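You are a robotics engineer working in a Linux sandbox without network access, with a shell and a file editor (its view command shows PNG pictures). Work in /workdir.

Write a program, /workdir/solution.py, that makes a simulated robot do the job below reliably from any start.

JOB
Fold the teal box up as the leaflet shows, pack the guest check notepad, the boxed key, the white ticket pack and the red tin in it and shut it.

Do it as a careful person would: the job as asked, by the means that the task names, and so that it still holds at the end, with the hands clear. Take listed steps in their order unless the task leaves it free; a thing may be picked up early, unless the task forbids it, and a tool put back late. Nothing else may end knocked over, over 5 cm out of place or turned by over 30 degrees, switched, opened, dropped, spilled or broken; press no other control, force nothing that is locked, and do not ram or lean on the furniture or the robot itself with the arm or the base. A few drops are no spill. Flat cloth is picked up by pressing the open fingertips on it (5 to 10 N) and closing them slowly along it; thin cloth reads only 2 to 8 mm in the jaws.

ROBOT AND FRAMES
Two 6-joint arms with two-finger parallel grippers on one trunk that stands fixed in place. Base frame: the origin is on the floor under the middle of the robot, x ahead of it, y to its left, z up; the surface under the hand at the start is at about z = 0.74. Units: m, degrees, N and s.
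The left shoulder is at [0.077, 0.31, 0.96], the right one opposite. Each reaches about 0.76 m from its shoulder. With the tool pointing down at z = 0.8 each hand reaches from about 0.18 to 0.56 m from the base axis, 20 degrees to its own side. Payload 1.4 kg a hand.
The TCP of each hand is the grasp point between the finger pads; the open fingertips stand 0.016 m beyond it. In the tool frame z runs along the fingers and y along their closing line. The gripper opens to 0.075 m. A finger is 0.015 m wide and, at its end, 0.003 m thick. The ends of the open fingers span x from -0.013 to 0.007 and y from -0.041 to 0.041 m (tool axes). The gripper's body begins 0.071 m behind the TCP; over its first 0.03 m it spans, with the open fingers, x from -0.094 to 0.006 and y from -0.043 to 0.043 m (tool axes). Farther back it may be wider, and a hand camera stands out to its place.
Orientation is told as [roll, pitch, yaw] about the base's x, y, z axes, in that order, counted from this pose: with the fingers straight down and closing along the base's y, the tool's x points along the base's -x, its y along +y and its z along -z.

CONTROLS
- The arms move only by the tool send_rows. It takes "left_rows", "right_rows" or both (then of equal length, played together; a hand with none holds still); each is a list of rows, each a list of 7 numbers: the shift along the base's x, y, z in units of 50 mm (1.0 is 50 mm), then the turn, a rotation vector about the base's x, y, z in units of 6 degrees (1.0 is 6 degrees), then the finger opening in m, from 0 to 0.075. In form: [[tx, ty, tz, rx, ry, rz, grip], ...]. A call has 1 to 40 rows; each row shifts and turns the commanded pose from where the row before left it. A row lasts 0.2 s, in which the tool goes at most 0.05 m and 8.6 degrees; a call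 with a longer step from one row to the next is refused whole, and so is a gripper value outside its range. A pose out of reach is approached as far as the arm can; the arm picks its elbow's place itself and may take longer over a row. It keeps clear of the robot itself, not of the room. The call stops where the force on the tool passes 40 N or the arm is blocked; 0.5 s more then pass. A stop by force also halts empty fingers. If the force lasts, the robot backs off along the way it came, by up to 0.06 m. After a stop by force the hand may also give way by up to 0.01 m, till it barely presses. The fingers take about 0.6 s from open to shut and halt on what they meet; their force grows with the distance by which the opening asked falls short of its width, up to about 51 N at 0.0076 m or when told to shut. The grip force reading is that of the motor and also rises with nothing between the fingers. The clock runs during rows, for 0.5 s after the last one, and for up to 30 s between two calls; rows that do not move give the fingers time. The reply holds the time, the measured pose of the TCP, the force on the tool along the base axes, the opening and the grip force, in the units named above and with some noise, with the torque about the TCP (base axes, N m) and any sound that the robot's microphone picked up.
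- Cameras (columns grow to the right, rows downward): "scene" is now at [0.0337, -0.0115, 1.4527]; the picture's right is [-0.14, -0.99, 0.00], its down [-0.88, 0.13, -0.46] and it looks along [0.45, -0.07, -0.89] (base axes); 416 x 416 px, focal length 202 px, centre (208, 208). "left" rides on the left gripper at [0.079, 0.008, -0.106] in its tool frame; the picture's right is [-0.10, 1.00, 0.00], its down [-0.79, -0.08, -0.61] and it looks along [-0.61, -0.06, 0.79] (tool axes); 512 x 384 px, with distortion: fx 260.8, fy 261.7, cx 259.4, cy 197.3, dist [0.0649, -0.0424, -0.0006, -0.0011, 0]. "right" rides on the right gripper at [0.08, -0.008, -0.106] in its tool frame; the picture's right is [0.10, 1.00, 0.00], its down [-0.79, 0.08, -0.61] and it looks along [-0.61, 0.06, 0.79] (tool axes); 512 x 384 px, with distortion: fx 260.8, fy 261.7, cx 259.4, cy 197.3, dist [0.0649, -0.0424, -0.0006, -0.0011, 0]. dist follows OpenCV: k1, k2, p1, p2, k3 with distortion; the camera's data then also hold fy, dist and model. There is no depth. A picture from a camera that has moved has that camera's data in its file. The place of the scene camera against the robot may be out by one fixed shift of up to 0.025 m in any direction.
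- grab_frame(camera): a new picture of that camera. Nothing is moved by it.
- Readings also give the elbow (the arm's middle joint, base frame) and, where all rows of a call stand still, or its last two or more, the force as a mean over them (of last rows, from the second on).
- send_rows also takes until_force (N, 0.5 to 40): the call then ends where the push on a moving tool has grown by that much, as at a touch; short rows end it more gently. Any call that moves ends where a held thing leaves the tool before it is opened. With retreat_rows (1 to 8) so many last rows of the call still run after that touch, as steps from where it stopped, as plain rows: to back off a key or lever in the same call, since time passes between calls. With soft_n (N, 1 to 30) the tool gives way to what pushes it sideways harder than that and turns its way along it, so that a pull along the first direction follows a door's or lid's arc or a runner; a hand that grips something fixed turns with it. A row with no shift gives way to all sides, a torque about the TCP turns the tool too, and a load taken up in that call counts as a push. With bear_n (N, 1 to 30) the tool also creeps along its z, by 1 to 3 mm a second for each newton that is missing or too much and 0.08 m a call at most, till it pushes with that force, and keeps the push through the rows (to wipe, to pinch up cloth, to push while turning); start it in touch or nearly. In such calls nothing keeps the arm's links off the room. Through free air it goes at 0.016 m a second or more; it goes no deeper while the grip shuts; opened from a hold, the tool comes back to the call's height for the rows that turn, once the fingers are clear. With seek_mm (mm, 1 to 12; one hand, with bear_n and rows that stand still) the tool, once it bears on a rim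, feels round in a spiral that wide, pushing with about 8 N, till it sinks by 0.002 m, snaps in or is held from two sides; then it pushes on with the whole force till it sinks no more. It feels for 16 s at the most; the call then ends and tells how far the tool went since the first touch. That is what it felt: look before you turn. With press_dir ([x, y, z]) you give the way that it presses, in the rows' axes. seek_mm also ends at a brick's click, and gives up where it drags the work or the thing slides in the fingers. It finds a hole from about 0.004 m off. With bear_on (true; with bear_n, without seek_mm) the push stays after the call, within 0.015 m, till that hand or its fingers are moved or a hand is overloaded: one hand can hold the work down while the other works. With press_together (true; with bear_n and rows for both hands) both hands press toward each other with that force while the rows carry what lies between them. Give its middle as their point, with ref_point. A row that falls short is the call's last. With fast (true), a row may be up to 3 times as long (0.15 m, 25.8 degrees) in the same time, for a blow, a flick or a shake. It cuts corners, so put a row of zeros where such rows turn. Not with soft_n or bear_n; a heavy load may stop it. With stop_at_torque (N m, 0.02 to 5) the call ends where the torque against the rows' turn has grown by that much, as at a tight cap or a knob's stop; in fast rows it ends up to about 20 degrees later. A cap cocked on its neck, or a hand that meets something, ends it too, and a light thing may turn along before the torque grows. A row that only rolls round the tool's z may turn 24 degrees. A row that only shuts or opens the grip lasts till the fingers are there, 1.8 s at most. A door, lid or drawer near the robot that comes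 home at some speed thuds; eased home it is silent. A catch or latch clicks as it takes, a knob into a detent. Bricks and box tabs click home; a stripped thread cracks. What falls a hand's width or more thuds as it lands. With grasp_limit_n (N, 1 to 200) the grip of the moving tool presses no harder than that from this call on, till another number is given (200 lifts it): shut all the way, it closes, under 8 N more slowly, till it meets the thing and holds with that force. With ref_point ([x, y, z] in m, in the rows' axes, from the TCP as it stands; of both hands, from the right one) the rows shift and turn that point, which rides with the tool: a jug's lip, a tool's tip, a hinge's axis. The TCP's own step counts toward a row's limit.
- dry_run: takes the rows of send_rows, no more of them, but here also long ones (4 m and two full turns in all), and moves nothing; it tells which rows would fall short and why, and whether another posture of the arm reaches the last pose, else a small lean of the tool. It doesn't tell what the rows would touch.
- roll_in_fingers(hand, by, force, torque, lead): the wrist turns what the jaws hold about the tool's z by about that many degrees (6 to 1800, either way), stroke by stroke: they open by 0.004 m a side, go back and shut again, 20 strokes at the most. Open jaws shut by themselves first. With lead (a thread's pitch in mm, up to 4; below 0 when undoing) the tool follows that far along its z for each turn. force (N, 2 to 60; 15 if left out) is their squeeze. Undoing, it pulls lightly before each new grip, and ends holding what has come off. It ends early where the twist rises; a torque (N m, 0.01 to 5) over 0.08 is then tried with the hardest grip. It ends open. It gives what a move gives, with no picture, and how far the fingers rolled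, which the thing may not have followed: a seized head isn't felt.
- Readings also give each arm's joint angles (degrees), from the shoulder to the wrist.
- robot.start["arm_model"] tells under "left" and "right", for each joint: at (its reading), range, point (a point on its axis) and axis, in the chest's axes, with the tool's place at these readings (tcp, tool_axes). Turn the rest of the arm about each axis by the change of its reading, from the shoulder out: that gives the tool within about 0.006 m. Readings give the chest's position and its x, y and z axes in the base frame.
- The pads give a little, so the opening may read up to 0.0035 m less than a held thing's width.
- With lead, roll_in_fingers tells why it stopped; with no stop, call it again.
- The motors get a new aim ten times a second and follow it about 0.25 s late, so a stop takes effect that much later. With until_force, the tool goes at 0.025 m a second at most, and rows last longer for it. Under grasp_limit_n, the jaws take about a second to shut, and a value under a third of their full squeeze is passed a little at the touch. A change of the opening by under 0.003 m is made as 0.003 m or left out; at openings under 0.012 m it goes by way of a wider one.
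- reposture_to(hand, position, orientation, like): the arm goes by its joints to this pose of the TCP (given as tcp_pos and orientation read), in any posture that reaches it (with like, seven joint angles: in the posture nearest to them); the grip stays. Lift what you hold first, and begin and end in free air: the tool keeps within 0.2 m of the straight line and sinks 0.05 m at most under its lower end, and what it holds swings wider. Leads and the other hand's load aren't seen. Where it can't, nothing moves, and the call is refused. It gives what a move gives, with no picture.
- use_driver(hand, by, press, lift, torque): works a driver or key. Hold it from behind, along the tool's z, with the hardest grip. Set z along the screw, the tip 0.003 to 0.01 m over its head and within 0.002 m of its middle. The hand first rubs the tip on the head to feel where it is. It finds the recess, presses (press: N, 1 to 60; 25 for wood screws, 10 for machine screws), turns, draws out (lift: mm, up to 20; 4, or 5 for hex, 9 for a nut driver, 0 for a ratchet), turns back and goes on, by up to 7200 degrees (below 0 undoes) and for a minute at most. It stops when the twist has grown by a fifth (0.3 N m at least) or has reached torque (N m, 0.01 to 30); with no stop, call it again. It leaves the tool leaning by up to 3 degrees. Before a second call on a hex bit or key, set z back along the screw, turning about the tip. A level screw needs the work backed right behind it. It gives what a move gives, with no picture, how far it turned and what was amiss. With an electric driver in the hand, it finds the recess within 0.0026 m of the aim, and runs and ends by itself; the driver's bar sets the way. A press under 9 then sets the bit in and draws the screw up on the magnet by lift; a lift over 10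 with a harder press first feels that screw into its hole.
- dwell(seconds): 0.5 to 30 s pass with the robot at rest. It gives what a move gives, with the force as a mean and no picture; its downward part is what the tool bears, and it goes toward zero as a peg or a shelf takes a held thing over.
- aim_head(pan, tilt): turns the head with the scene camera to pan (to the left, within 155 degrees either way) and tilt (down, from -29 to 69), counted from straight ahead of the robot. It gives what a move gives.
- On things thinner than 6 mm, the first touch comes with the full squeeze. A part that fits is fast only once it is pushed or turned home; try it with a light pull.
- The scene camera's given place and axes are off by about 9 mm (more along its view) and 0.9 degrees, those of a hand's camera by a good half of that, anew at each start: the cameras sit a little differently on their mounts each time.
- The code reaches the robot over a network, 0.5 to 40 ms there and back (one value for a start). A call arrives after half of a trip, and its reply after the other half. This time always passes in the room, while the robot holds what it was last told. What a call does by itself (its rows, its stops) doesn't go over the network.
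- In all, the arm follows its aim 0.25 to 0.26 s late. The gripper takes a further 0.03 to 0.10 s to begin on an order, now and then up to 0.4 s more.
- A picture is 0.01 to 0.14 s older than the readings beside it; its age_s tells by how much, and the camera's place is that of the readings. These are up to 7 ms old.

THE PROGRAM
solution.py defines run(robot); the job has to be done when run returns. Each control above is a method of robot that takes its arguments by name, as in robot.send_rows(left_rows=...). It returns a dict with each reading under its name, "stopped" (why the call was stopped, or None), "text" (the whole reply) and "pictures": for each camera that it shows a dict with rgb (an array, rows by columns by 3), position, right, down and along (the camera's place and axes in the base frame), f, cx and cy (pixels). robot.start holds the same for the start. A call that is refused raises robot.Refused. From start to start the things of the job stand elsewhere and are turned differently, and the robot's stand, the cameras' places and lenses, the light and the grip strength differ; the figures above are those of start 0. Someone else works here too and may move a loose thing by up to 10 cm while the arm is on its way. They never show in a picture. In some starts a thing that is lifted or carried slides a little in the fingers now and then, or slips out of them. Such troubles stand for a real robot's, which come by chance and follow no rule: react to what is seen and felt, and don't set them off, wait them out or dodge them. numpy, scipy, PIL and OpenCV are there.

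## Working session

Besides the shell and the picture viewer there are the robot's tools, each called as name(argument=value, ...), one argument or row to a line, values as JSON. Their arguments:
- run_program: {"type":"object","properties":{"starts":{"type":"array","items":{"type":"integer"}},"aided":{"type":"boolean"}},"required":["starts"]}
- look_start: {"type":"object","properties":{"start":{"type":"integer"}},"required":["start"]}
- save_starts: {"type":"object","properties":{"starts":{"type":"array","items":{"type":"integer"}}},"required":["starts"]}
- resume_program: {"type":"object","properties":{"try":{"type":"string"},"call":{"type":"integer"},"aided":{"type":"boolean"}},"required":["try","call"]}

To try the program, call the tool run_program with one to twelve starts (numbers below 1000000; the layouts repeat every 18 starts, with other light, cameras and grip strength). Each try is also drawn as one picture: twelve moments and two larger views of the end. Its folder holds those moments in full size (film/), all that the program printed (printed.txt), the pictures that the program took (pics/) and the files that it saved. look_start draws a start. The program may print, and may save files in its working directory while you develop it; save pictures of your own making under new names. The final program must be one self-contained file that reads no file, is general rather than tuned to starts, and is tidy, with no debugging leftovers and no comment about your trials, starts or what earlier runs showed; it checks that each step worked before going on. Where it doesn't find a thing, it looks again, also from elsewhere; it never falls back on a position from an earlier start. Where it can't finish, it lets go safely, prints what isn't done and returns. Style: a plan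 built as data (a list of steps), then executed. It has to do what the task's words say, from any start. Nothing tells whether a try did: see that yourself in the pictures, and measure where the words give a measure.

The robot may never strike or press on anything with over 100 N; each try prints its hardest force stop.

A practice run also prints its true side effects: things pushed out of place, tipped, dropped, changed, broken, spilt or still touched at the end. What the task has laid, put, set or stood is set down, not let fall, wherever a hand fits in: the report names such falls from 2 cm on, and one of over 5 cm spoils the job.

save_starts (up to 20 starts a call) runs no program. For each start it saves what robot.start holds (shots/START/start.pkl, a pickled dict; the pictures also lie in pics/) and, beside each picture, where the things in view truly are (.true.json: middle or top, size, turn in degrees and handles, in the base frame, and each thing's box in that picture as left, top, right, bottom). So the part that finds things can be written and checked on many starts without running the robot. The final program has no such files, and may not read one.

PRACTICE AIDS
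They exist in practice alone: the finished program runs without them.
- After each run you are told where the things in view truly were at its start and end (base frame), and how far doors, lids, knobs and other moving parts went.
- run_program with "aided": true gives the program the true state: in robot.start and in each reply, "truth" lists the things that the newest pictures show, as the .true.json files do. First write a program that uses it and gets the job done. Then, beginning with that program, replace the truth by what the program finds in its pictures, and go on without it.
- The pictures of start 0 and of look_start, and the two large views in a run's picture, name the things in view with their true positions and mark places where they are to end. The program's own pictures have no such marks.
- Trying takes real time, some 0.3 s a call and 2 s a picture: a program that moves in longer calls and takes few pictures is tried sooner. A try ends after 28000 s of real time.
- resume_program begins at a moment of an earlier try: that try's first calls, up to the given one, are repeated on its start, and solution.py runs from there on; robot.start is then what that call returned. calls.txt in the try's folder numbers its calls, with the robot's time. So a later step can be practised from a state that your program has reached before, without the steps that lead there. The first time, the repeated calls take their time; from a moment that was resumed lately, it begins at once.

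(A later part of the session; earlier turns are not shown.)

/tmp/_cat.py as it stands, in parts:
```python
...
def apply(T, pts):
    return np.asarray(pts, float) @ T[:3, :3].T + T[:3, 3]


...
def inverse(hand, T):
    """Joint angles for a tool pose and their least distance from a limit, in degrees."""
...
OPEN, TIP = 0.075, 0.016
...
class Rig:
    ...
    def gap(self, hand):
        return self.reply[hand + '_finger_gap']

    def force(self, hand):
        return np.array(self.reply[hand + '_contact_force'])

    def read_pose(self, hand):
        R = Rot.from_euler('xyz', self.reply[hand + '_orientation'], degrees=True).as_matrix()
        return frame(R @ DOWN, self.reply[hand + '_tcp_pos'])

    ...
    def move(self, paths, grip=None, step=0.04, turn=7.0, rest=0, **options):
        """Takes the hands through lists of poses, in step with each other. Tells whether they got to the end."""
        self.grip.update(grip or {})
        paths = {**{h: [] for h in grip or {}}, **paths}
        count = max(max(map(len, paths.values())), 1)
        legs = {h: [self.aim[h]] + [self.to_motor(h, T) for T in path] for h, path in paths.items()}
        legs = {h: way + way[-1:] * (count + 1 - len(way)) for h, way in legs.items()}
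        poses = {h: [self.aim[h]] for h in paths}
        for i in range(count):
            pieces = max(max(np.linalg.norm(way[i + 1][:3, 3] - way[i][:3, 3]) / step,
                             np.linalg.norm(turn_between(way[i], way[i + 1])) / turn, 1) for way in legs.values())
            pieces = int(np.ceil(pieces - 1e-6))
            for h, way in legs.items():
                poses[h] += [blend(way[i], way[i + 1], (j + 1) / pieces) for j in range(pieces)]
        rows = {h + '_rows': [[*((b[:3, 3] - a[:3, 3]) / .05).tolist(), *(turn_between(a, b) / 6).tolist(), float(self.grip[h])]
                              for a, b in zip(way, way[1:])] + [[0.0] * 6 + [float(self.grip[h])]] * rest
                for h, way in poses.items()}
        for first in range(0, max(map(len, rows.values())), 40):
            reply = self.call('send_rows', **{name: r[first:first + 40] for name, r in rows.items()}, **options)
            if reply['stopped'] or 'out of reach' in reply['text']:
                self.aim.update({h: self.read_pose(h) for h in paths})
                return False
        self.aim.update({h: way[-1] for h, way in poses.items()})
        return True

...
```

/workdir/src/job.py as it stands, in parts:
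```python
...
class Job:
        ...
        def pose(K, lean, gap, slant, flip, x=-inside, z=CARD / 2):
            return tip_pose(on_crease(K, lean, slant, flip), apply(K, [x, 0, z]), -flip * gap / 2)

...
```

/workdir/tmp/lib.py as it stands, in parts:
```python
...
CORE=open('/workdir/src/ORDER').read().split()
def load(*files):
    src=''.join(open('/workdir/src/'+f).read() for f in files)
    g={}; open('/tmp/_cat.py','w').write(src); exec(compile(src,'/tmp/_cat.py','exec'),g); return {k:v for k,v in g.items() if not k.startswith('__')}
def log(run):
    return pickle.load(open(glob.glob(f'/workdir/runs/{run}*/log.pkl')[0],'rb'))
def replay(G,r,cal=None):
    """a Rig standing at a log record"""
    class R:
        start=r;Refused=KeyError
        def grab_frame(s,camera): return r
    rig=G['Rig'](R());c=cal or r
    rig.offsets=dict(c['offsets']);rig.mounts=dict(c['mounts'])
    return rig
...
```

resume_program(
  try="014_start0",
  call=36,
  aided=true,
)

```text
start 0: the program ran to its end; ended at 128 s after 38 calls; force stops 0; side effects: none; picture: runs/015_start0/film.png
truly, at the start (base frame, m): teal box middle [0.442, -0.293, 0.741], turned -3.0 degrees; guest check notepad middle [0.525, 0.176, 0.748], turned 109.0 degrees; teal box inside top [0.442, -0.292, 0.742], turned -3.0 degrees; boxed key middle [0.41, 0.143, 0.748], turned -101.0 degrees; white ticket pack middle [0.635, 0.149, 0.748], turned 20.0 degrees; red tin middle [0.408, 0.257, 0.748], turned 173.0 degrees; teal box left back ear middle [0.318, -0.186, 0.741], turned to 0.0 degrees (shut 90.0, open 0.0); teal box left lid wing middle [0.332, -0.084, 0.741], turned to 0.0 degrees (shut 90.0, open 0.0); teal box left side middle [0.313, -0.288, 0.741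], turned to 0.0 degrees (shut 90.0, open 0.0); teal box back wall middle [0.446, -0.191, 0.741], turned to -0.0 degrees (shut 90.0, open 0.0); teal box lid middle [0.451, -0.093, 0.741], turned to 0.0 degrees (shut 90.0, open 0.0); teal box left front ear middle [0.309, -0.389, 0.741], turned to -0.0 degrees (shut 90.0, open 0.0); teal box lid flap middle [0.455, 0.001, 0.741], turned to -0.0 degrees (shut 90.0, open 0.0); teal box front wall middle [0.437, -0.396, 0.741], turned to -0.0 degrees (shut 90.0, open 0.0); teal box right back ear middle [0.575, -0.198, 0.741], turned to 0.0 degrees (shut 90.0, open 0.0); teal box right lid wing middle [0.57, -0.095, 0.741], turned to 0.0 degrees (shut 90.0, open 0.0)
truly, at the end (base frame, m): teal box middle [0.45, -0.296, 0.741], turned -2.0 degrees; guest check notepad middle [0.525, 0.176, 0.748], turned 109.0 degrees; teal box inside top [0.45, -0.295, 0.742], turned -2.0 degrees; boxed key middle [0.41, 0.143, 0.748], turned -101.0 degrees; white ticket pack middle [0.635, 0.149, 0.748], turned 20.0 degrees; red tin middle [0.408, 0.257, 0.748], turned 173.0 degrees; teal box right side middle [0.578, -0.301, 0.744], turned to 5.3 degrees (shut 90.0, open 0.0); teal box right front ear middle [0.574, -0.403, 0.744], turned to 0.0 degrees (shut 90.0, open 0.0); teal box right back ear middle [0.582, -0.2, 0.744], turned to 0.1 degrees (shut 90.0, open 0.0); teal box front wall middle [0.446, -0.399, 0.741], turned to 0.1 degrees (shut 90.0, open 0.0); teal box back wall middle [0.454, -0.194, 0.741], turned to -0.0 degrees (shut 90.0, open 0.0); teal box wall top middle [0.445, -0.428, 0.741], turned to 0.0 degrees (shut 90.0, open 0.0); teal box inner wall middle [0.444, -0.458, 0.741], turned to 0.0 degrees (shut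 90.0, open 0.0); teal box right lid wing middle [0.577, -0.097, 0.741], turned to 0.1 degrees (shut 90.0, open 0.0); leaflet middle [0.757, -0.178, 0.873], turned -83.0 degrees; teal box left side middle [0.322, -0.292, 0.741], turned to 0.1 degrees (shut 90.0, open 0.0)
truly, parts that move: teal box left back ear turns from 90 (shut) to 0 (open) degrees: 0 at the start, 0 to 0.2 on the way, 0.1 at the end; teal box left lid wing turns from 90 (shut) to 0 (open) degrees: 0 at the start, 0 to 0 on the way, 0 at the end; teal box left side turns from 90 (shut) to 0 (open) degrees: 0 at the start, 0 to 0.1 on the way, 0.1 at the end; teal box back wall turns from 90 (shut) to 0 (open) degrees: -0 at the start, -0 to 0.1 on the way, -0 at the end; teal box lid turns from 90 (shut) to 0 (open) degrees: 0 at the start, -0.1 to 0 on the way, 0 at the end; teal box left front ear turns from 90 (shut) to 0 (open) degrees: -0 at the start, -0 to 0.1 on the way, 0.1 at the end; teal box lid flap turns from 90 (shut) to 0 (open) degrees: -0 at the start, -0 to -0 on the way, -0 at the end; teal box front wall turns from 90 (shut) to 0 (open) degrees: -0 at the start, -0 to 0.3 on the way, 0.1 at the end
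  choose side- 8.9 ('right', 0, 0, -1)
  see #39 [ 0.447 -0.296] -2.9 share 0.87 err [ 2.3 -0.2 -1.8 -0.1 -0.   0.2] {}
   #43 side- 0 pinch tips [ 5.  1. 55.  1.] gap 49.9 F [-0.  1. 19.] {} [0.441, -0.294, 0.741]
   #45 side- 0 lean 20.0 tips [ 5.  2. 27. 11.] gap 23.2 F [-3.  1. 14.] {} [0.439, -0.294, 0.741]
   #47 side- 0 lean 40 tips [4. 3. 4. 3.] gap 0.0 F [ 2.  0. 13.] {} [0.438, -0.295, 0.741]
   #50 side- held tips [5. 6. 5. 6.] gap 0.0 F [-0.  1.  6.] {} [0.438, -0.295, 0.741]
  see #55 [ 0.403 -0.292] -12.5 share 0.3 err [-34.5   2.9  -1.9   0.   -0.   -8.4] {'side-': (79, 0)}
  choose side+ 16.3 ('right', 0, 0, 1)
  see #58 [ 0.441 -0.297] -3.4 share 0.81 err [ 3.2  1.1 -0.9 -0.1  0.   0.7] {}
   #62 side+ 0 pinch tips [-6.  2. 55.  0.] gap 61.7 F [ 1. -1. 16.] {} [0.436, -0.295, 0.741]
   #64 side+ 0 lean 20.0 tips [-6.  1. 32. 14.] gap 40.0 F [ 0. -1. 15.] {'side+': 6} [0.437, -0.295, 0.741]
   #66 side+ 0 lean 40 tips [-7.  1. -5.  2.] gap 2.5 F [-1. -1. 14.] {'side+': 6} [0.438, -0.296, 0.741]
   #69 side+ held tips [-3.  3. -3.  3.] gap 0.0 F [-4. -2.  8.] {'side+': 6} [0.44, -0.295, 0.741]
  see #74 [ 0.455 -0.298] -2.4 share 0.8 err [ 2.7  0.2 -1.4  0.   0.  -0.2] {'side+': (74, 5)}
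```

```bash
cd /workdir && cat src/e4.py src/e5.py src/e6.py; for r in 007 008 009 010 011; do echo == $r; cut -c1-220 runs/${r}_start15/printed.txt | head -40; done
```

```text
def main(rig):
    np.set_printoptions(precision=4, suppress=True)
    s = 1
    rig.move(right=frame(DOWN, [.35, -.25, .9]))
    for F, depth, t0 in ((7, -.04, -2), (10, -.05, -2), (14, -.06, -2)):
        rig.shot('right')
        B = true_box(rig) @ frame(None, [.004, 0, 0])
        Bm = B[:3, :3]
        def RR(tilt):
            return Bm @ rot(EY, -s * tilt) @ rot(EZ, 90) @ DOWN
        sgn = np.sign((RR(0).T @ Bm @ EX)[1]) * s
        def P(x, z, tilt, g):
            return tip(RR(tilt), apply(B, [s * x, 0, z]), (0, -sgn * g / 2, .016))
        def show(tag):
            g = rig.last['right_finger_gap']
            T = inv(B) @ rig.pose('right')
            rig.shot('right')
            t = truth(rig)
            print(tag, 'in', apply(T, (0, -sgn * g / 2, .016))[::2], 'out', apply(T, (0, sgn * g / 2, .016))[::2], 'side', t['teal box right side']['now'], t['teal box']['centre'], rig.last['right_contact_force'], g, rig.last['right_grip_force'])
            return t['teal box right side']['now']
        rig.move(right=P(.087, .04, t0, .075), grip={'right': .075}, rest=1)
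        rig.move(right=P(.087, depth, t0, .075), step=.01, rest=2)
        show('down')
        rig.move(right=P(.088, depth, t0, .070), grip={'right': 0.0}, grasp_limit_n=F, rest=5)
        show('squeeze')
        for t in (3, 6, 9, 12, 16, 22, 30):
            rig.move(right=P(.088, depth, t, rig.last['right_finger_gap']), turn=3)
            a = show(f'tilt {t}')
            if a < 1:
                break
        rig.move(right=P(.085, .01, t, .075), grip={'right': .075}, rest=3)
        rig.move(right=P(.085, .08, 0, .075))
        if show('open') > 3:
            break


def main(rig):
    np.set_printoptions(precision=4, suppress=True)
    s = 1
    S = {}
    def look():
        rig.shot('right')
        S['B'] = true_box(rig) @ frame(None, [.004, 0, 0])
    look()
    def RR(tilt):
        return S['B'][:3, :3] @ rot(EY, -s * tilt) @ rot(EZ, 90) @ DOWN
    sgn = np.sign((RR(0).T @ S['B'][:3, :3] @ EX)[1]) * s
    def P(x, z, tilt, g):
        return tip(RR(tilt), apply(S['B'], [s * x, 0, z]), (0, -sgn * g / 2, .016))
    def show(tag):
        g = rig.last['right_finger_gap']
        T = inv(S['B']) @ rig.pose('right')
        rig.shot('right')
        t = truth(rig)
        print(tag, 't', rig.last['clock'], 'in', apply(T, (0, -sgn * g / 2, .016))[::2], 'side', t['teal box right side']['now'], t['teal box']['centre'], t['teal box']['tilt'], rig.last['right_contact_force'], g, rig.last['right_grip_force'])
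        return t['teal box right side']['now']
    show('start')
    for k in range(2):
        rig.move(right=P(.087, .04, -2, .075), grip={'right': .075}, rest=1)
        rig.move(right=P(.087, -.04, -2, .075), step=.01, rest=2)
        rig.move(right=P(.088, -.04, -2, .065), grip={'right': 0.0}, grasp_limit_n=12, rest=5)
        show('squeeze')
        for t in (15, 30):
            rig.move(right=P(.088, -.04, t, rig.last['right_finger_gap']), turn=3)
            show(f'tilt {t}')
        if rig.last['right_finger_gap'] < .01:
            break
        rig.move(right=P(.09, .0, 30, .075), grip={'right': .075}, rest=3)
        show('open')
        rig.move(right=P(.085, .04, 0, .075))
        show('up')
        look()
    rig.move(right=P(.094, -.02, -2, .075), grip={'right': .075}, step=.01, rest=1)
    for g in (.05, .04, .03, .02, .01, 0):
        rig.move(right=P(.094, -.02, -2, g), grip={'right': g}, grasp_limit_n=30, rest=2)
        show(f'close {g}')
    for t in (0, 20, 40, 50):
        look()
        rig.move(right=P(.099, .003, 0, 0), grip={'right': 0.0}, step=.005, rest=2)
        rig.move(right=P(.099, .003, t, 0), grip={'right': 0.0}, step=.01, rest=2)
        show(f'tilt {t}')
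        rig.move(right=P(.09, .006, t, .07), grip={'right': .07}, step=.01, rest=1)
        rig.move(right=P(.085, .006, 0, .07), step=.01, rest=1)
        show('open')
    for k in range(2):
        rig.robot.dwell(seconds=15)
        show('later')


def main(rig):
    np.set_printoptions(precision=4, suppress=True)
    s = 1
    S = {}
    def look():
        rig.shot('right')
        S['B'] = true_box(rig) @ frame(None, [.004, 0, 0])
    look()
    def RR(tilt):
        return S['B'][:3, :3] @ rot(EY, -s * tilt) @ rot(EZ, 90) @ DOWN
    sgn = np.sign((RR(0).T @ S['B'][:3, :3] @ EX)[1]) * s
    def P(x, z, tilt, g):
        return tip(RR(tilt), apply(S['B'], [s * x, 0, z]), (0, -sgn * g / 2, .016))
    def show(tag):
        g = rig.last['right_finger_gap']
        T = inv(S['B']) @ rig.pose('right')
        rig.shot('right')
        t = truth(rig)
        print(tag, 't', rig.last['clock'], 'in', apply(T, (0, -sgn * g / 2, .016))[::2], 'side', t['teal box right side']['now'], t['teal box']['centre'], t['teal box']['tilt'], rig.last['right_contact_force'], g, rig.last['right_wrist_torque'])
        return t['teal box right side']['now']
    show('start')
    def release():
        rig.move(right=P(.10, .003, -15, 0.002), step=.01, rest=1)
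        rig.move(right=P(.085, .006, 0, .06), grip={'right': .06}, step=.01, rest=2)
        show('open')
        look()
    for t, hold in ((20, 0), (20, 10), (20, 30), (30, 30), (30, 60)):
        rig.move(right=P(.099, .003, -10, 0), grip={'right': 0.0}, grasp_limit_n=200, step=.005, rest=2)
        rig.move(right=P(.099, -.004, t, 0), step=.01, rest=2)
        show(f'tilt {t} hold {hold}')
        for k in range(hold // 10):
            rig.robot.dwell(seconds=10)
        release()
    rig.move(right=P(.099, .003, -10, 0), grip={'right': 0.0}, step=.005, rest=2)
    for t in (0, 10, 20, 25, 30, 35, 40, 45, 50, 55):
        rig.move(right=P(.099, -.01, t, 0), step=.01, rest=3)
        show(f'tilt {t}')
    release()
    for k in range(3):
        rig.robot.dwell(seconds=30)
    show('later')
== 007
  in [ 0.0897 -0.0002  0.0416] out [ 0.1647 -0.0005  0.0393] above [0.387, -0.188, 0.741] -18.0 0 {'right side': -0.0} ('l', [-0.7, -0.5, -0.2], 0.075) ('r', [0.2, 0.0, 0.9], 0.075)
  in [0.0898 0.     0.0036] out [ 0.1647 -0.0001  0.0014] z 0 [0.387, -0.188, 0.741] -18.0 0 {'right side': -0.0} ('l', [0.5, -0.7, -1.0], 0.075) ('r', [0.2, -0.7, 2.0], 0.075)
  in [ 0.0905 -0.0002  0.0031] out [ 0.1653 -0.0005  0.0011] z -0.01 [0.387, -0.188, 0.741] -18.0 0 {'right side': -0.0} ('l', [0.1, 0.3, 0.4], 0.075) ('r', [-0.4, 0.4, 5.7], 0.0748)
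  in [ 0.0905 -0.0002  0.0026] out [ 0.1653 -0.0005  0.0006] z -0.02 [0.387, -0.188, 0.741] -18.0 0 {'right side': 0.0} ('l', [0.0, -0.4, -0.8], 0.075) ('r', [-1.2, 0.6, 7.2], 0.0748)
  in [0.0953 0.0002 0.0025] out [0.1619 0.0001 0.0017] 0.088 -2 0.066 [0.387, -0.187, 0.741] -18.0 0 {'right side': 1.2} ('l', [-0.5, 1.0, -0.4], 0.075) ('r', [1.5, 0.5, 8.5], 0.0666)
  in [0.0983 0.0005 0.0023] out [0.1603 0.0004 0.007 ] 0.09 3 0.062 [0.385, -0.187, 0.741] -18.0 0 {'right side': 6.7} ('l', [-0.6, 1.2, 0.4], 0.075) ('r', [0.7, -0.4, 8.8], 0.0622)
  in [0.1014 0.001  0.0021] out [0.1585 0.0009 0.0121] 0.092 8 0.058 [0.384, -0.186, 0.741] -19.0 0 {'right side': 0.4} ('l', [-0.3, -0.3, -0.7], 0.075) ('r', [0.5, 0.0, 8.6], 0.058)
  in [0.1027 0.0005 0.0022] out [0.1548 0.0005 0.0162] 0.094 13 0.054 [0.385, -0.187, 0.741] -18.0 0 {'right side': 0.4} ('l', [-0.6, 0.6, -0.1], 0.075) ('r', [0.0, 0.5, 8.9], 0.054)
  in [0.1042 0.0001 0.0018] out [0.1492 0.0003 0.0183] 0.096 18 0.048 [0.386, -0.187, 0.741] -18.0 0 {'right side': 0.4} ('l', [-0.3, -0.9, -0.5], 0.075) ('r', [-0.8, 0.6, 9.6], 0.0479)
  in [0.1076 0.0008 0.002 ] out [0.1415 0.001  0.0096] 0.098 10 0.035 [0.389, -0.188, 0.741] -18.0 0 {'right side': 0.4} ('l', [-0.3, 1.1, 0.1], 0.075) ('r', [-2.0, -0.7, 7.3], 0.0347)
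  in [0.112  0.0012 0.0021] out [0.1316 0.0013 0.0032] 0.099 0 0.02 [0.392, -0.19, 0.741] -17.0 0 {'right side': 0.4} ('l', [-0.4, 0.5, -0.1], 0.075) ('r', [-1.4, -0.5, 7.7], 0.0196)
  in [0.113  0.003  0.0021] out [0.113  0.003  0.0021] 0.099 0 0.0 [0.394, -0.191, 0.741] -17.0 0 {'right side': 0.4} ('l', [0.2, 0.9, 0.0], 0.075) ('r', [1.6, -0.5, 7.7], 0.0)
  in [ 0.1008 -0.0015  0.0033] out [ 0.1008 -0.0015  0.0033] tilt 0 [0.394, -0.191, 0.741] -17.0 0 {'right side': 0.4} ('l', [-0.4, 0.2, 0.6], 0.075) ('r', [0.9, -0.1, -0.5], 0.0)
  in [0.0859 0.0004 0.0085] out [0.1455 0.0003 0.0087] open [0.394, -0.191, 0.741] -17.0 0 {'right side': 0.4} ('l', [0.6, 0.5, -0.3], 0.075) ('r', [-1.0, -0.4, 0.4], 0.0596)
  in [ 0.0995 -0.0009  0.0033] out [ 0.0995 -0.0009  0.0033] tilt 10 [0.393, -0.191, 0.741] -17.0 0 {'right side': 0.4} ('l', [-0.1, -0.1, 0.4], 0.075) ('r', [1.5, 1.0, -0.8], 0.0)
  in [ 0.0849 -0.001   0.0087] out [ 0.1445 -0.0012  0.009 ] open [0.393, -0.191, 0.741] -17.0 0 {'right side': 0.4} ('l', [-0.3, 0.3, 0.3], 0.075) ('r', [-1.2, -0.2, 0.2], 0.0596)
  in [ 0.1011 -0.0007  0.003 ] out [ 0.1011 -0.0007  0.003 ] tilt 20 [0.393, -0.191, 0.741] -17.0 0 {'right side': 0.4} ('l', [0.5, -0.1, 0.1], 0.075) ('r', [0.7, 0.7, 0.1], 0.0)
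  in [ 0.083  -0.0006  0.0068] out [ 0.1435 -0.0008  0.007 ] open [0.389, -0.188, 0.741] -18.0 0 {'right side': 0.4} ('l', [0.1, 0.0, 0.3], 0.075) ('r', [-1.3, 0.1, -0.1], 0.0605)
  in [ 0.1011 -0.0005  0.0031] out [ 0.1011 -0.0005  0.0031] tilt 30 [0.388, -0.188, 0.741] -18.0 0 {'right side': 0.1} ('l', [-0.1, -0.3, 0.9], 0.075) ('r', [-0.2, 0.7, 0.7], 0.0)
  in [0.0847 0.0006 0.0084] out [0.1452 0.0006 0.0085] open [0.383, -0.184, 0.741] -18.0 0 {'right side': 0.2} ('l', [0.1, -0.2, -0.6], 0.075) ('r', [-0.1, -0.4, 0.1], 0.0605)
  in [0.0844 0.0009 0.0072] out [0.1449 0.0009 0.0076] later [0.382, -0.183, 0.741] -19.0 0 {'right side': 0.0} ('l', [-0.3, 0.0, 0.3], 0.075) ('r', [-2.2, 0.2, -0.1], 0.0605)
  in [0.0844 0.0009 0.0072] out [0.1449 0.0009 0.0076] later [0.382, -0.183, 0.741] -19.0 0 {'right side': 0.0} ('l', [-0.3, 0.0, 0.3], 0.075) ('r', [-2.2, 0.2, -0.1], 0.0605)
== 008
down in [0.0893 0.0024] out [0.1643 0.0005] side 0.0 [0.387, -0.188, 0.741] [-4.1, -0.1, 9.8] 0.075 0.1
squeeze in [0.0939 0.0025] out [0.1614 0.0008] side 0.1 [0.389, -0.189, 0.741] [0.3, 1.1, 9.9] 0.0675 4.9
tilt 5 in [0.0934 0.0021] out [0.1606 0.0083] side 8.5 [0.389, -0.189, 0.741] [0.4, 0.9, 11.5] 0.0675 4.1
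tilt 10 in [0.1048 0.0023] out [0.1379 0.0079] side 0.1 [0.397, -0.193, 0.741] [-0.4, 2.5, 9.8] 0.0336 0.9
tilt 20 in [0.1105 0.0024] out [0.1193 0.0061] side 0.1 [0.404, -0.195, 0.741] [1.6, 0.8, 4.3] 0.0095 0.0
tilt 30 in [0.113  0.0015] out [0.113  0.0015] side 0.1 [0.406, -0.196, 0.741] [-0.1, 0.0, 5.4] 0.0 39.1
tilt 40 in [0.1114 0.0018] out [0.1114 0.0018] side 0.1 [0.406, -0.196, 0.741] [0.4, -0.7, 4.5] 0.0 40.0
open in [0.1149 0.0025] out [0.1659 0.0564] side 0.1 [0.406, -0.196, 0.741] [0.3, -0.5, 6.4] 0.0742 0.1
upright in [0.1144 0.0031] out [0.1887 0.0084] side 0.1 [0.406, -0.196, 0.741] [1.8, 0.1, 6.3] 0.0745 0.1
close 0.06 in [0.1144 0.003 ] out [0.1759 0.0062] side 0.1 [0.406, -0.196, 0.741] [0.0, -0.9, 4.4] 0.0616 0.0
close 0.05 in [0.1147 0.003 ] out [0.1664 0.0059] side 0.1 [0.406, -0.196, 0.741] [1.0, -0.6, 4.2] 0.0518 0.0
close 0.04 in [0.1149 0.0028] out [0.154  0.0048] side 0.1 [0.406, -0.196, 0.741] [1.8, 0.1, 4.6] 0.0392 0.2
close 0.03 in [0.1155 0.0028] out [0.1451 0.0043] side 0.1 [0.407, -0.196, 0.741] [3.0, 0.6, 6.6] 0.0297 0.1
close 0.02 in [0.1159 0.0027] out [0.1357 0.0038] side 0.1 [0.407, -0.197, 0.741] [1.7, 0.6, 5.0] 0.0199 0.1
close 0.01 in [0.1151 0.0027] out [0.1257 0.0033] side 0.1 [0.407, -0.197, 0.741] [1.7, -0.4, 4.8] 0.0106 0.1
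close 0 in [0.1146 0.0025] out [0.1146 0.0025] side 0.1 [0.407, -0.197, 0.741] [3.2, 0.5, 5.0] 0.0 18.0
tilt 0 in [0.1001 0.0032] out [0.1001 0.0032] side 0.1 [0.406, -0.197, 0.741] [1.0, 0.1, -0.5] 0.0 18.2
open in [0.0802 0.0073] out [0.1398 0.0076] side 0.1 [0.406, -0.197, 0.741] [-1.6, 0.0, 0.0] 0.0596 0.1
tilt 15 in [0.0975 0.0051] out [0.0975 0.0051] side 0.0 [0.407, -0.198, 0.741] [0.3, 0.5, -1.2] 0.0 14.9
open in [0.0798 0.0077] out [0.14  0.008] side 0.0 [0.404, -0.196, 0.741] [-1.0, -0.3, 0.7] 0.0602 0.1
tilt 30 in [0.0982 0.0056] out [0.0982 0.0056] side 0.1 [0.404, -0.196, 0.741] [2.5, 0.5, -0.8] 0.0 39.2
open in [0.0797 0.0085] out [0.1396 0.0087] side 0.1 [0.4, -0.194, 0.741] [-0.6, 0.2, 0.0] 0.0599 0.1
tilt 45 in [0.0987 0.0082] out [0.0989 0.0084] side 0.0 [0.402, -0.194, 0.741] [0.5, -0.5, -0.1] 0.0003 0.0
open in [0.0789 0.0086] out [0.1391 0.0088] side 0.1 [0.4, -0.194, 0.741] [-0.9, -0.7, 0.4] 0.0602 0.0
later in [0.0793 0.0088] out [0.1392 0.0089] side 0.1 [0.4, -0.194, 0.741] [-0.5, -0.1, 0.5] 0.0599 0.0
later in [0.0793 0.0088] out [0.1392 0.0089] side 0.1 [0.4, -0.194, 0.741] [-0.5, -0.1, 0.5] 0.0599 0.0
== 009
down in [0.0885 0.0018] out [ 0.1635 -0.0001] side 0.1 [0.387, -0.188, 0.741] [-4.0, 0.4, 15.9] 0.075 0.1
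squeeze in [0.092  0.0019] out [0.1609 0.0002] side 0.2 [0.389, -0.188, 0.741] [-1.3, -0.3, 14.3] 0.0689 7.6
tilt 3 in [0.0925 0.0017] out [0.1609 0.0058] side 6.1 [0.389, -0.188, 0.741] [0.8, 0.6, 16.2] 0.0686 7.0
tilt 6 in [0.0926 0.002 ] out [0.1607 0.0096] side 10.0 [0.389, -0.188, 0.741] [1.8, 1.4, 16.0] 0.0686 6.5
tilt 9 in [0.0925 0.0015] out [0.1598 0.0133] side 14.5 [0.389, -0.188, 0.741] [-1.4, 1.6, 18.9] 0.0683 5.0
tilt 12 in [0.1029 0.0011] out [0.131  0.0071] side 1.4 [0.398, -0.192, 0.741] [-7.1, 1.2, 18.3] 0.0288 1.0
tilt 16 in [0.1121 0.0007] out [0.1121 0.0007] side 1.6 [0.408, -0.195, 0.741] [-6.1, 1.0, 16.5] 0.0 7.2
tilt 22 in [0.1117 0.0007] out [0.1117 0.0007] side 1.6 [0.408, -0.195, 0.741] [-5.1, 0.1, 16.7] 0.0 6.9
tilt 30 in [0.1118 0.0008] out [0.1118 0.0008] side 1.6 [0.409, -0.195, 0.741] [-4.6, 1.0, 13.5] 0.0 6.8
open in [0.083  0.0826] out [0.1578 0.0824] side 1.6 [0.4, -0.192, 0.741] [-5.3, -0.8, -1.1] 0.0748 0.1
down in [0.0889 0.002 ] out [0.1634 0.0001] side 1.6 [0.4, -0.192, 0.741] [-4.5, 0.0, 16.9] 0.0745 0.1
squeeze in [0.0907 0.002 ] out [0.1613 0.0002] side 1.6 [0.402, -0.192, 0.741] [0.5, 0.9, 17.5] 0.0706 6.1
tilt 3 in [0.094  0.0017] out [0.1604 0.0064] side 8.7 [0.402, -0.192, 0.741] [-1.0, 1.2, 19.3] 0.0666 11.2
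tilt 6 in [0.0939 0.0016] out [0.1599 0.0095] side 12.1 [0.402, -0.192, 0.741] [-2.5, 0.7, 19.8] 0.0664 10.2
tilt 9 in [0.0939 0.0015] out [0.1589 0.0135] side 16.6 [0.402, -0.192, 0.741] [-0.8, 2.2, 21.7] 0.0661 8.8
tilt 12 in [0.0941 0.0012] out [0.1581 0.0167] side 20.7 [0.402, -0.192, 0.741] [-3.3, 1.2, 22.6] 0.0658 7.1
tilt 16 in [0.0987 0.0012] out [0.1563 0.0206] side 25.1 [0.402, -0.192, 0.741] [-5.2, 1.5, 21.4] 0.0608 6.4
tilt 22 in [0.1075 0.0011] out [0.1541 0.0244] side 29.8 [0.402, -0.192, 0.741] [-8.2, -0.2, 20.4] 0.0521 8.9
tilt 30 in [0.1189 0.002 ] out [0.1586 0.0336] side 41.1 [0.413, -0.193, 0.741] [-3.4, 0.9, 18.0] 0.0507 12.5
open in [0.0815 0.0824] out [0.156  0.0823] side 11.8 [0.403, -0.189, 0.741] [-6.1, -0.5, -0.4] 0.0745 0.1
== 010
start t 39.0 in [0.0795 0.0828] side 11.8 [0.403, -0.189, 0.741] 0 [-5.3, -0.5, 0.5] 0.0745 0.0
squeeze t 44.6 in [0.0963 0.0021] side 12.3 [0.404, -0.189, 0.741] 0 [-0.8, -0.5, 14.5] 0.0627 7.2
tilt 15 t 46.4 in [0.1056 0.0019] side 31.4 [0.403, -0.188, 0.741] 0 [-1.7, 0.9, 18.0] 0.0515 8.0
tilt 30 t 48.5 in [0.113  0.0025] side 50.7 [0.41, -0.189, 0.741] 0 [-6.7, 0.0, 17.0] 0.049 12.5
open t 50.1 in [0.1019 0.0035] side 20.7 [0.405, -0.188, 0.741] 0 [0.2, 0.2, 0.9] 0.075 0.1
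up t 51.6 in [0.0873 0.0395] side 20.7 [0.404, -0.188, 0.741] 0 [-5.9, -0.7, 0.5] 0.075 0.2
squeeze t 57.0 in [0.0931 0.0019] side 21.0 [0.405, -0.188, 0.741] 0 [-5.3, -0.3, 15.5] 0.0633 7.6
tilt 15 t 58.8 in [0.1046 0.0024] side 40.6 [0.404, -0.187, 0.741] 0 [-3.5, 2.0, 14.8] 0.0493 2.0
tilt 30 t 60.3 in [0.1098 0.0018] side 59.6 [0.409, -0.189, 0.741] 0 [-6.3, 1.1, 18.1] 0.0479 8.0
open t 61.9 in [0.1049 0.0036] side 25.7 [0.406, -0.188, 0.741] 0 [0.6, 0.8, 1.3] 0.0748 0.1
up t 63.5 in [0.0873 0.0383] side 25.7 [0.405, -0.187, 0.741] 0 [-4.7, -0.5, 0.6] 0.075 0.0
close 0.05 t 66.9 in [0.102  0.0025] side 26.5 [0.405, -0.187, 0.741] 0 [-5.8, -1.8, 7.5] 0.051 4.1
close 0.04 t 68.1 in [0.1069 0.0053] side 31.5 [0.403, -0.186, 0.741] 0 [-0.7, -0.5, 10.3] 0.0417 6.0
move ['stopped in row 3 (right hand): the held thing left the tool; the commanded pose is now the']
close 0.03 t 69.9 in [0.1098 0.0157] side 30.6 [0.393, -0.183, 0.741] 0 [1.5, 0.3, 0.9] 0.0297 0.5
close 0.02 t 71.8 in [0.112  0.0159] side 32.0 [0.392, -0.182, 0.741] 0 [3.9, 0.2, 12.9] 0.0244 21.0
close 0.01 t 73.0 in [0.1124 0.018 ] side 34.9 [0.392, -0.182, 0.741] 0 [1.7, -0.5, 12.9] 0.0224 26.6
close 0 t 74.2 in [0.1119 0.018 ] side 35.7 [0.392, -0.182, 0.741] 0 [2.6, -0.3, 13.1] 0.0224 25.9
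tilt 0 t 77.4 in [0.1208 0.0347] side 61.4 [0.392, -0.182, 0.741] 0 [1.3, -0.3, 12.1] 0.0098 28.4
open t 79.8 in [0.0895 0.0052] side 22.2 [0.375, -0.175, 0.741] 0 [0.9, 0.5, 0.6] 0.0694 0.0
tilt 20 t 84.2 in [0.1077 0.0263] side 112.9 [0.391, -0.179, 0.741] 0 [-4.2, 0.5, 11.9] 0.0014 25.8
open t 87.0 in [0.0834 0.0045] side 55.6 [0.387, -0.178, 0.741] 0 [-1.4, -0.6, 0.4] 0.07 0.1
tilt 40 t 91.7 in [0.099  0.0042] side 124.6 [0.384, -0.176, 0.742] 1 [1.1, 1.4, 5.9] 0.0017 33.3
open t 95.2 in [0.084  0.0039] side 64.3 [0.379, -0.173, 0.741] 0 [-1.2, 0.7, -0.2] 0.0706 0.0
tilt 50 t 100.9 in [0.1014 0.0088] side 132.5 [0.38, -0.171, 0.744] 2 [-0.7, 0.3, 9.9] 0.0022 31.6
open t 104.8 in [0.0847 0.005 ] side 71.0 [0.368, -0.169, 0.741] 0 [-0.2, -0.3, 0.3] 0.0694 0.0
later t 104.8 in [0.0847 0.005 ] side 71.0 [0.368, -0.169, 0.741] 0 [-0.2, -0.3, 0.3] 0.0694 0.0
later t 104.8 in [0.0847 0.005 ] side 71.0 [0.368, -0.169, 0.741] 0 [-0.2, -0.3, 0.3] 0.0694 0.0
== 011
start t 87.0 in [0.071 0.005] side 55.6 [0.387, -0.178, 0.741] 0 [-2.5, -0.1, 1.0] 0.07 [0.02, -0.03, -0.01]
tilt 20 hold 0 t 90.4 in [0.106  0.0047] side 110.2 [0.393, -0.175, 0.741] 0 [-0.1, 1.1, 4.4] 0.0011 [0.16, 0.0, 0.14]
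open t 93.7 in [0.081  0.0032] side 58.3 [0.388, -0.176, 0.741] 0 [0.3, 0.5, 0.1] 0.0605 [0.02, 0.06, 0.0]
tilt 20 hold 10 t 97.3 in [0.1053 0.0042] side 110.0 [0.392, -0.176, 0.741] 0 [-1.7, -1.7, 4.4] 0.0011 [0.34, -0.08, 0.21]
open t 111.2 in [0.0825 0.0032] side 63.5 [0.392, -0.175, 0.741] 0 [1.0, 1.1, 1.1] 0.0602 [0.0, 0.02, -0.01]
tilt 20 hold 30 t 114.7 in [0.1028 0.003 ] side 109.8 [0.393, -0.174, 0.741] 0 [-1.6, -1.2, 3.3] 0.0011 [0.22, 0.01, 0.09]
open t 149.7 in [0.0829 0.0033] side 63.5 [0.393, -0.173, 0.741] 0 [-0.2, 0.6, -0.5] 0.0599 [0.0, 0.02, 0.0]
tilt 30 hold 30 t 153.4 in [0.1069 0.0032] side 121.1 [0.4, -0.171, 0.741] 0 [0.2, -0.5, 4.3] 0.0011 [0.18, -0.06, 0.12]
open t 188.8 in [0.0807 0.0034] side 71.5 [0.398, -0.171, 0.741] 0 [-1.0, -0.1, 0.0] 0.0599 [0.05, 0.03, -0.01]
tilt 30 hold 60 t 192.5 in [0.1038 0.0024] side 119.2 [0.401, -0.169, 0.741] 0 [0.0, -0.7, 4.4] 0.0011 [0.27, 0.26, 0.02]
open t 259.4 in [0.0809 0.0055] side 71.5 [0.4, -0.17, 0.741] 0 [-1.9, 0.1, 0.6] 0.0599 [0.02, 0.02, -0.04]
tilt 0 t 262.6 in [0.1037 0.0045] side 90.4 [0.402, -0.169, 0.741] 0 [1.3, 0.0, 7.1] 0.0011 [0.09, -0.01, 0.04]
tilt 10 t 264.2 in [0.1034 0.0038] side 100.2 [0.402, -0.169, 0.741] 0 [-0.6, 0.4, 6.1] 0.0011 [0.25, -0.03, 0.05]
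tilt 20 t 265.8 in [0.1058 0.0032] side 110.8 [0.405, -0.168, 0.741] 0 [-2.2, -0.3, 7.6] 0.0011 [0.29, -0.1, 0.16]
tilt 25 t 267.2 in [0.1066 0.0029] side 116.3 [0.407, -0.167, 0.741] 0 [-1.4, -0.4, 6.6] 0.0011 [0.27, -0.07, 0.16]
tilt 30 t 268.6 in [0.1076 0.0027] side 121.3 [0.407, -0.167, 0.741] 0 [-1.2, 0.0, 5.9] 0.0011 [0.13, 0.04, 0.08]
tilt 35 t 269.9 in [0.1076 0.0026] side 126.3 [0.408, -0.167, 0.741] 0 [1.1, 0.1, 4.3] 0.0011 [-0.12, 0.29, -0.12]
tilt 40 t 271.3 in [0.1072 0.0024] side 130.2 [0.408, -0.167, 0.741] 0 [0.2, 0.8, 5.2] 0.0011 [-0.06, 0.52, -0.2]
tilt 45 t 272.7 in [0.1073 0.0024] side 134.7 [0.408, -0.167, 0.741] 0 [-1.4, -0.6, 5.5] 0.0011 [0.17, 0.45, -0.02]
tilt 50 t 274.1 in [0.1069 0.0024] side 138.3 [0.408, -0.167, 0.741] 0 [0.1, 0.1, 6.7] 0.0014 [0.13, 0.93, -0.29]
tilt 55 t 275.5 in [0.1067 0.0022] side 142.2 [0.408, -0.167, 0.741] 0 [-1.3, 0.4, 9.7] 0.0014 [0.68, 1.36, -0.19]
open t 279.9 in [0.0804 0.0074] side 77.2 [0.41, -0.167, 0.741] 0 [-5.0, -0.6, 0.8] 0.0602 [0.04, 0.01, -0.04]
later t 279.9 in [0.0724 0.0074] side 77.2 [0.41, -0.167, 0.741] 0 [-5.0, -0.6, 0.8] 0.0602 [0.04, 0.01, -0.04]
```

View /workdir/runs/015_start0/film.png

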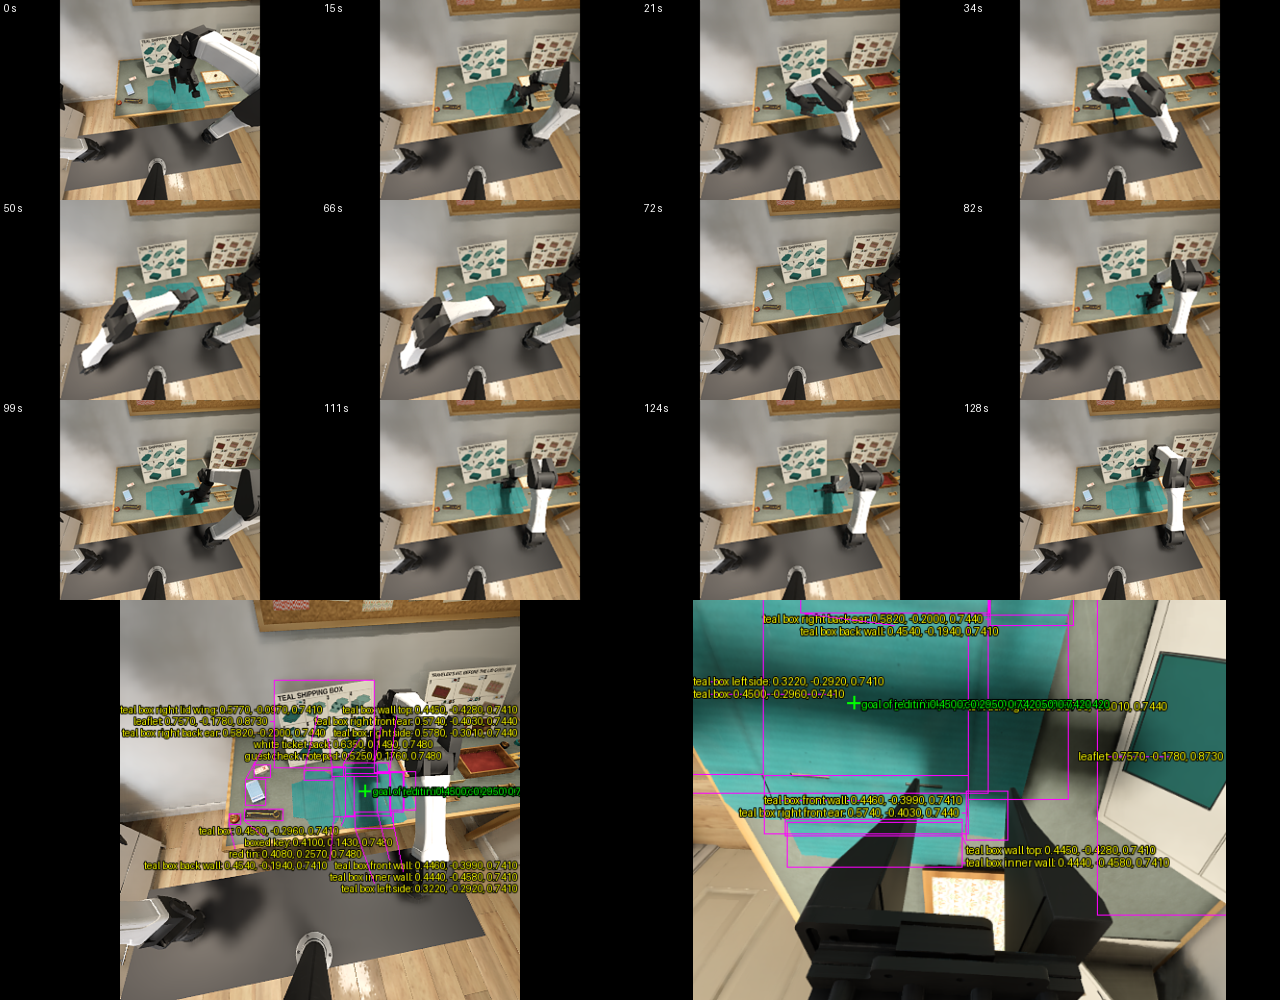

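```bash
cd /workdir && cat > tmp/d1.py <<'P'
import sys; sys.path.insert(0,'tmp')
from lib import *
G=load(*CORE); globals().update(G)
np.set_printoptions(precision=1,suppress=True,linewidth=200)
L=log(sys.argv[1])
for i in range(int(sys.argv[2]),int(sys.argv[3])):
    r=L[i-1]
    if r['control']!='send_rows': continue
    rig=replay(G,r); h='right'
    nxt=L[i]['aim'][h] if i<len(L) else r['aim'][h]
    q=inverse(h,rig.read_pose(h))[0]; qa=inverse(h,nxt)[0]
    T=rig.pose(h); g=rig.gap(h)
    print(i,round(r['clock'],1),'tips',(apply(T,[[0,-g/2,TIP],[0,g/2,TIP]])*1000).ravel(),'gap',round(g*1000,1),r[h+'_grip_force'],'F',rig.force(h),'dq',qa-q, 'q',q.round())
P
python3 tmp/d1.py 015 38 70
```

```text
40 77.3 tips [ 284.9 -287.6  753.7  359.8 -291.3  753.6] gap 75.0 0.1 F [-0.8 -1.7  1. ] dq [ 0.1  0.2  0.4 -0.7  0.2  0.1] q [ -8.  20. 136.  26.  88.  83.]
41 78.9 tips [ 268.2 -291.   742.2  342.8 -294.8  740.2] gap 74.7 0.0 F [-2.6 -1.5 22.9] dq [ 0.   4.   2.  -0.2  2.7 -0.1] q [ -8.  21. 139.  23.  90.  83.]
42 80.7 tips [ 290.7 -291.6  740.9  340.5 -294.3  740.4] gap 49.9 4.6 F [ 0.1 -1.1 19.1] dq [ 0.2  3.4  2.5  0.4  3.1 -0.1] q [ -8.  22. 137.  23.  89.  83.]
44 82.4 tips [ 319.  -293.5  750.3  340.5 -294.7  741.8] gap 23.2 0.0 F [ 2.5 -1.1 14.4] dq [ 0.3  2.6  1.1 -6.6  2.5  1.2] q [ -7.  40. 109.  54.  90.  85.]
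46 84.2 tips [ 341.6 -295.   742.4  341.6 -295.   742.4] gap 0.0 0.1 F [-2.1 -0.1 12.9] dq [  0.3   2.6  -0.7 -14.    1.6   2.5] q [-7. 62. 79. 82. 91. 86.]
48 86.0 tips [ 340.4 -294.1  745.1  340.4 -294.1  745.1] gap 0.0 0.0 F [ 0.9 -0.5  6.4] dq [ 0.2  0.8  0.2 -6.7 -0.1  1.1] q [-6. 62. 79. 83. 91. 85.]
51 96.4 tips [ 339.3 -293.8  741.5  339.6 -293.8  741.5] gap 0.3 0.5 F [-0.1 -2.   7.2] dq [ 0.1  0.9  0.8 -2.5 -0.4  0.5] q [ -8.  23. 135.  21.  89.  83.]
52 97.5 tips [ 311.6 -289.5  745.   361.3 -292.1  748.7] gap 49.9 0.1 F [ 0.6  0.1 -0.5] dq [-0.  -0.5  0.1 -0.3 -0.3 -0. ] q [ -8.  21. 137.  19.  88.  83.]
53 99.1 tips [ 313.2 -289.7  847.5  363.  -292.3  847.1] gap 49.9 0.0 F [0.  0.3 0.1] dq [ 0.2 -0.4 -0.1  0.1  0.   0.1] q [ -8.   9. 123.  51.  88.  84.]
56 103.3 tips [ 527.1 -304.9  823.1  601.9 -310.3  823.2] gap 75.0 0.0 F [ 0.4 -0.4  1. ] dq [ 0.1 -0.4  1.4 -0.8 -0.   0. ] q [-6. 62. 43. 76. 88. 86.]
59 104.9 tips [ 530.7 -302.9  754.8  605.5 -307.7  755.2] gap 75.0 0.0 F [-1.3  0.2 -0.9] dq [ 0.1  0.2  0.4 -0.2  0.1 -0.1] q [-6. 67. 50. 65. 88. 86.]
60 106.6 tips [ 527.5 -305.1  742.3  601.7 -308.9  739.6] gap 74.4 0.0 F [-4.1 -1.  16.1] dq [ 0.   5.6  1.7 -4.3  3.   0.7] q [-6. 71. 45. 68. 89. 85.]
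61 108.2 tips [ 534.9 -305.7  741.5  596.5 -309.   739.9] gap 61.7 10.5 F [ 0.5 -0.7 16.4] dq [ 0.1  4.7  3.5 -4.2  3.1  0.6] q [-6. 70. 47. 67. 89. 85.]
63 110.6 tips [ 535.1 -305.3  741.2  572.9 -307.2  754.1] gap 40.0 0.1 F [ 0.4 -0.8 14.7] dq [ 0.   4.8  3.2  4.4  3.  -0.9] q [-6. 47. 94. 22. 88. 85.]
65 112.4 tips [ 534.4 -305.9  741.   536.4 -306.   742.5] gap 2.5 0.1 F [-0.6 -1.  14.3] dq [-0.   4.3  3.3 11.7  2.1 -1.9] q [ -7.  41. 122. -18.  88.  85.]
67 115.0 tips [ 538.2 -305.   743.1  538.2 -305.   743.1] gap 0.0 39.1 F [-3.2 -1.   8.4] dq [ 0.2  2.3  1.   3.5  0.9 -0.8] q [ -7.  41. 123. -22.  87.  86.]
```

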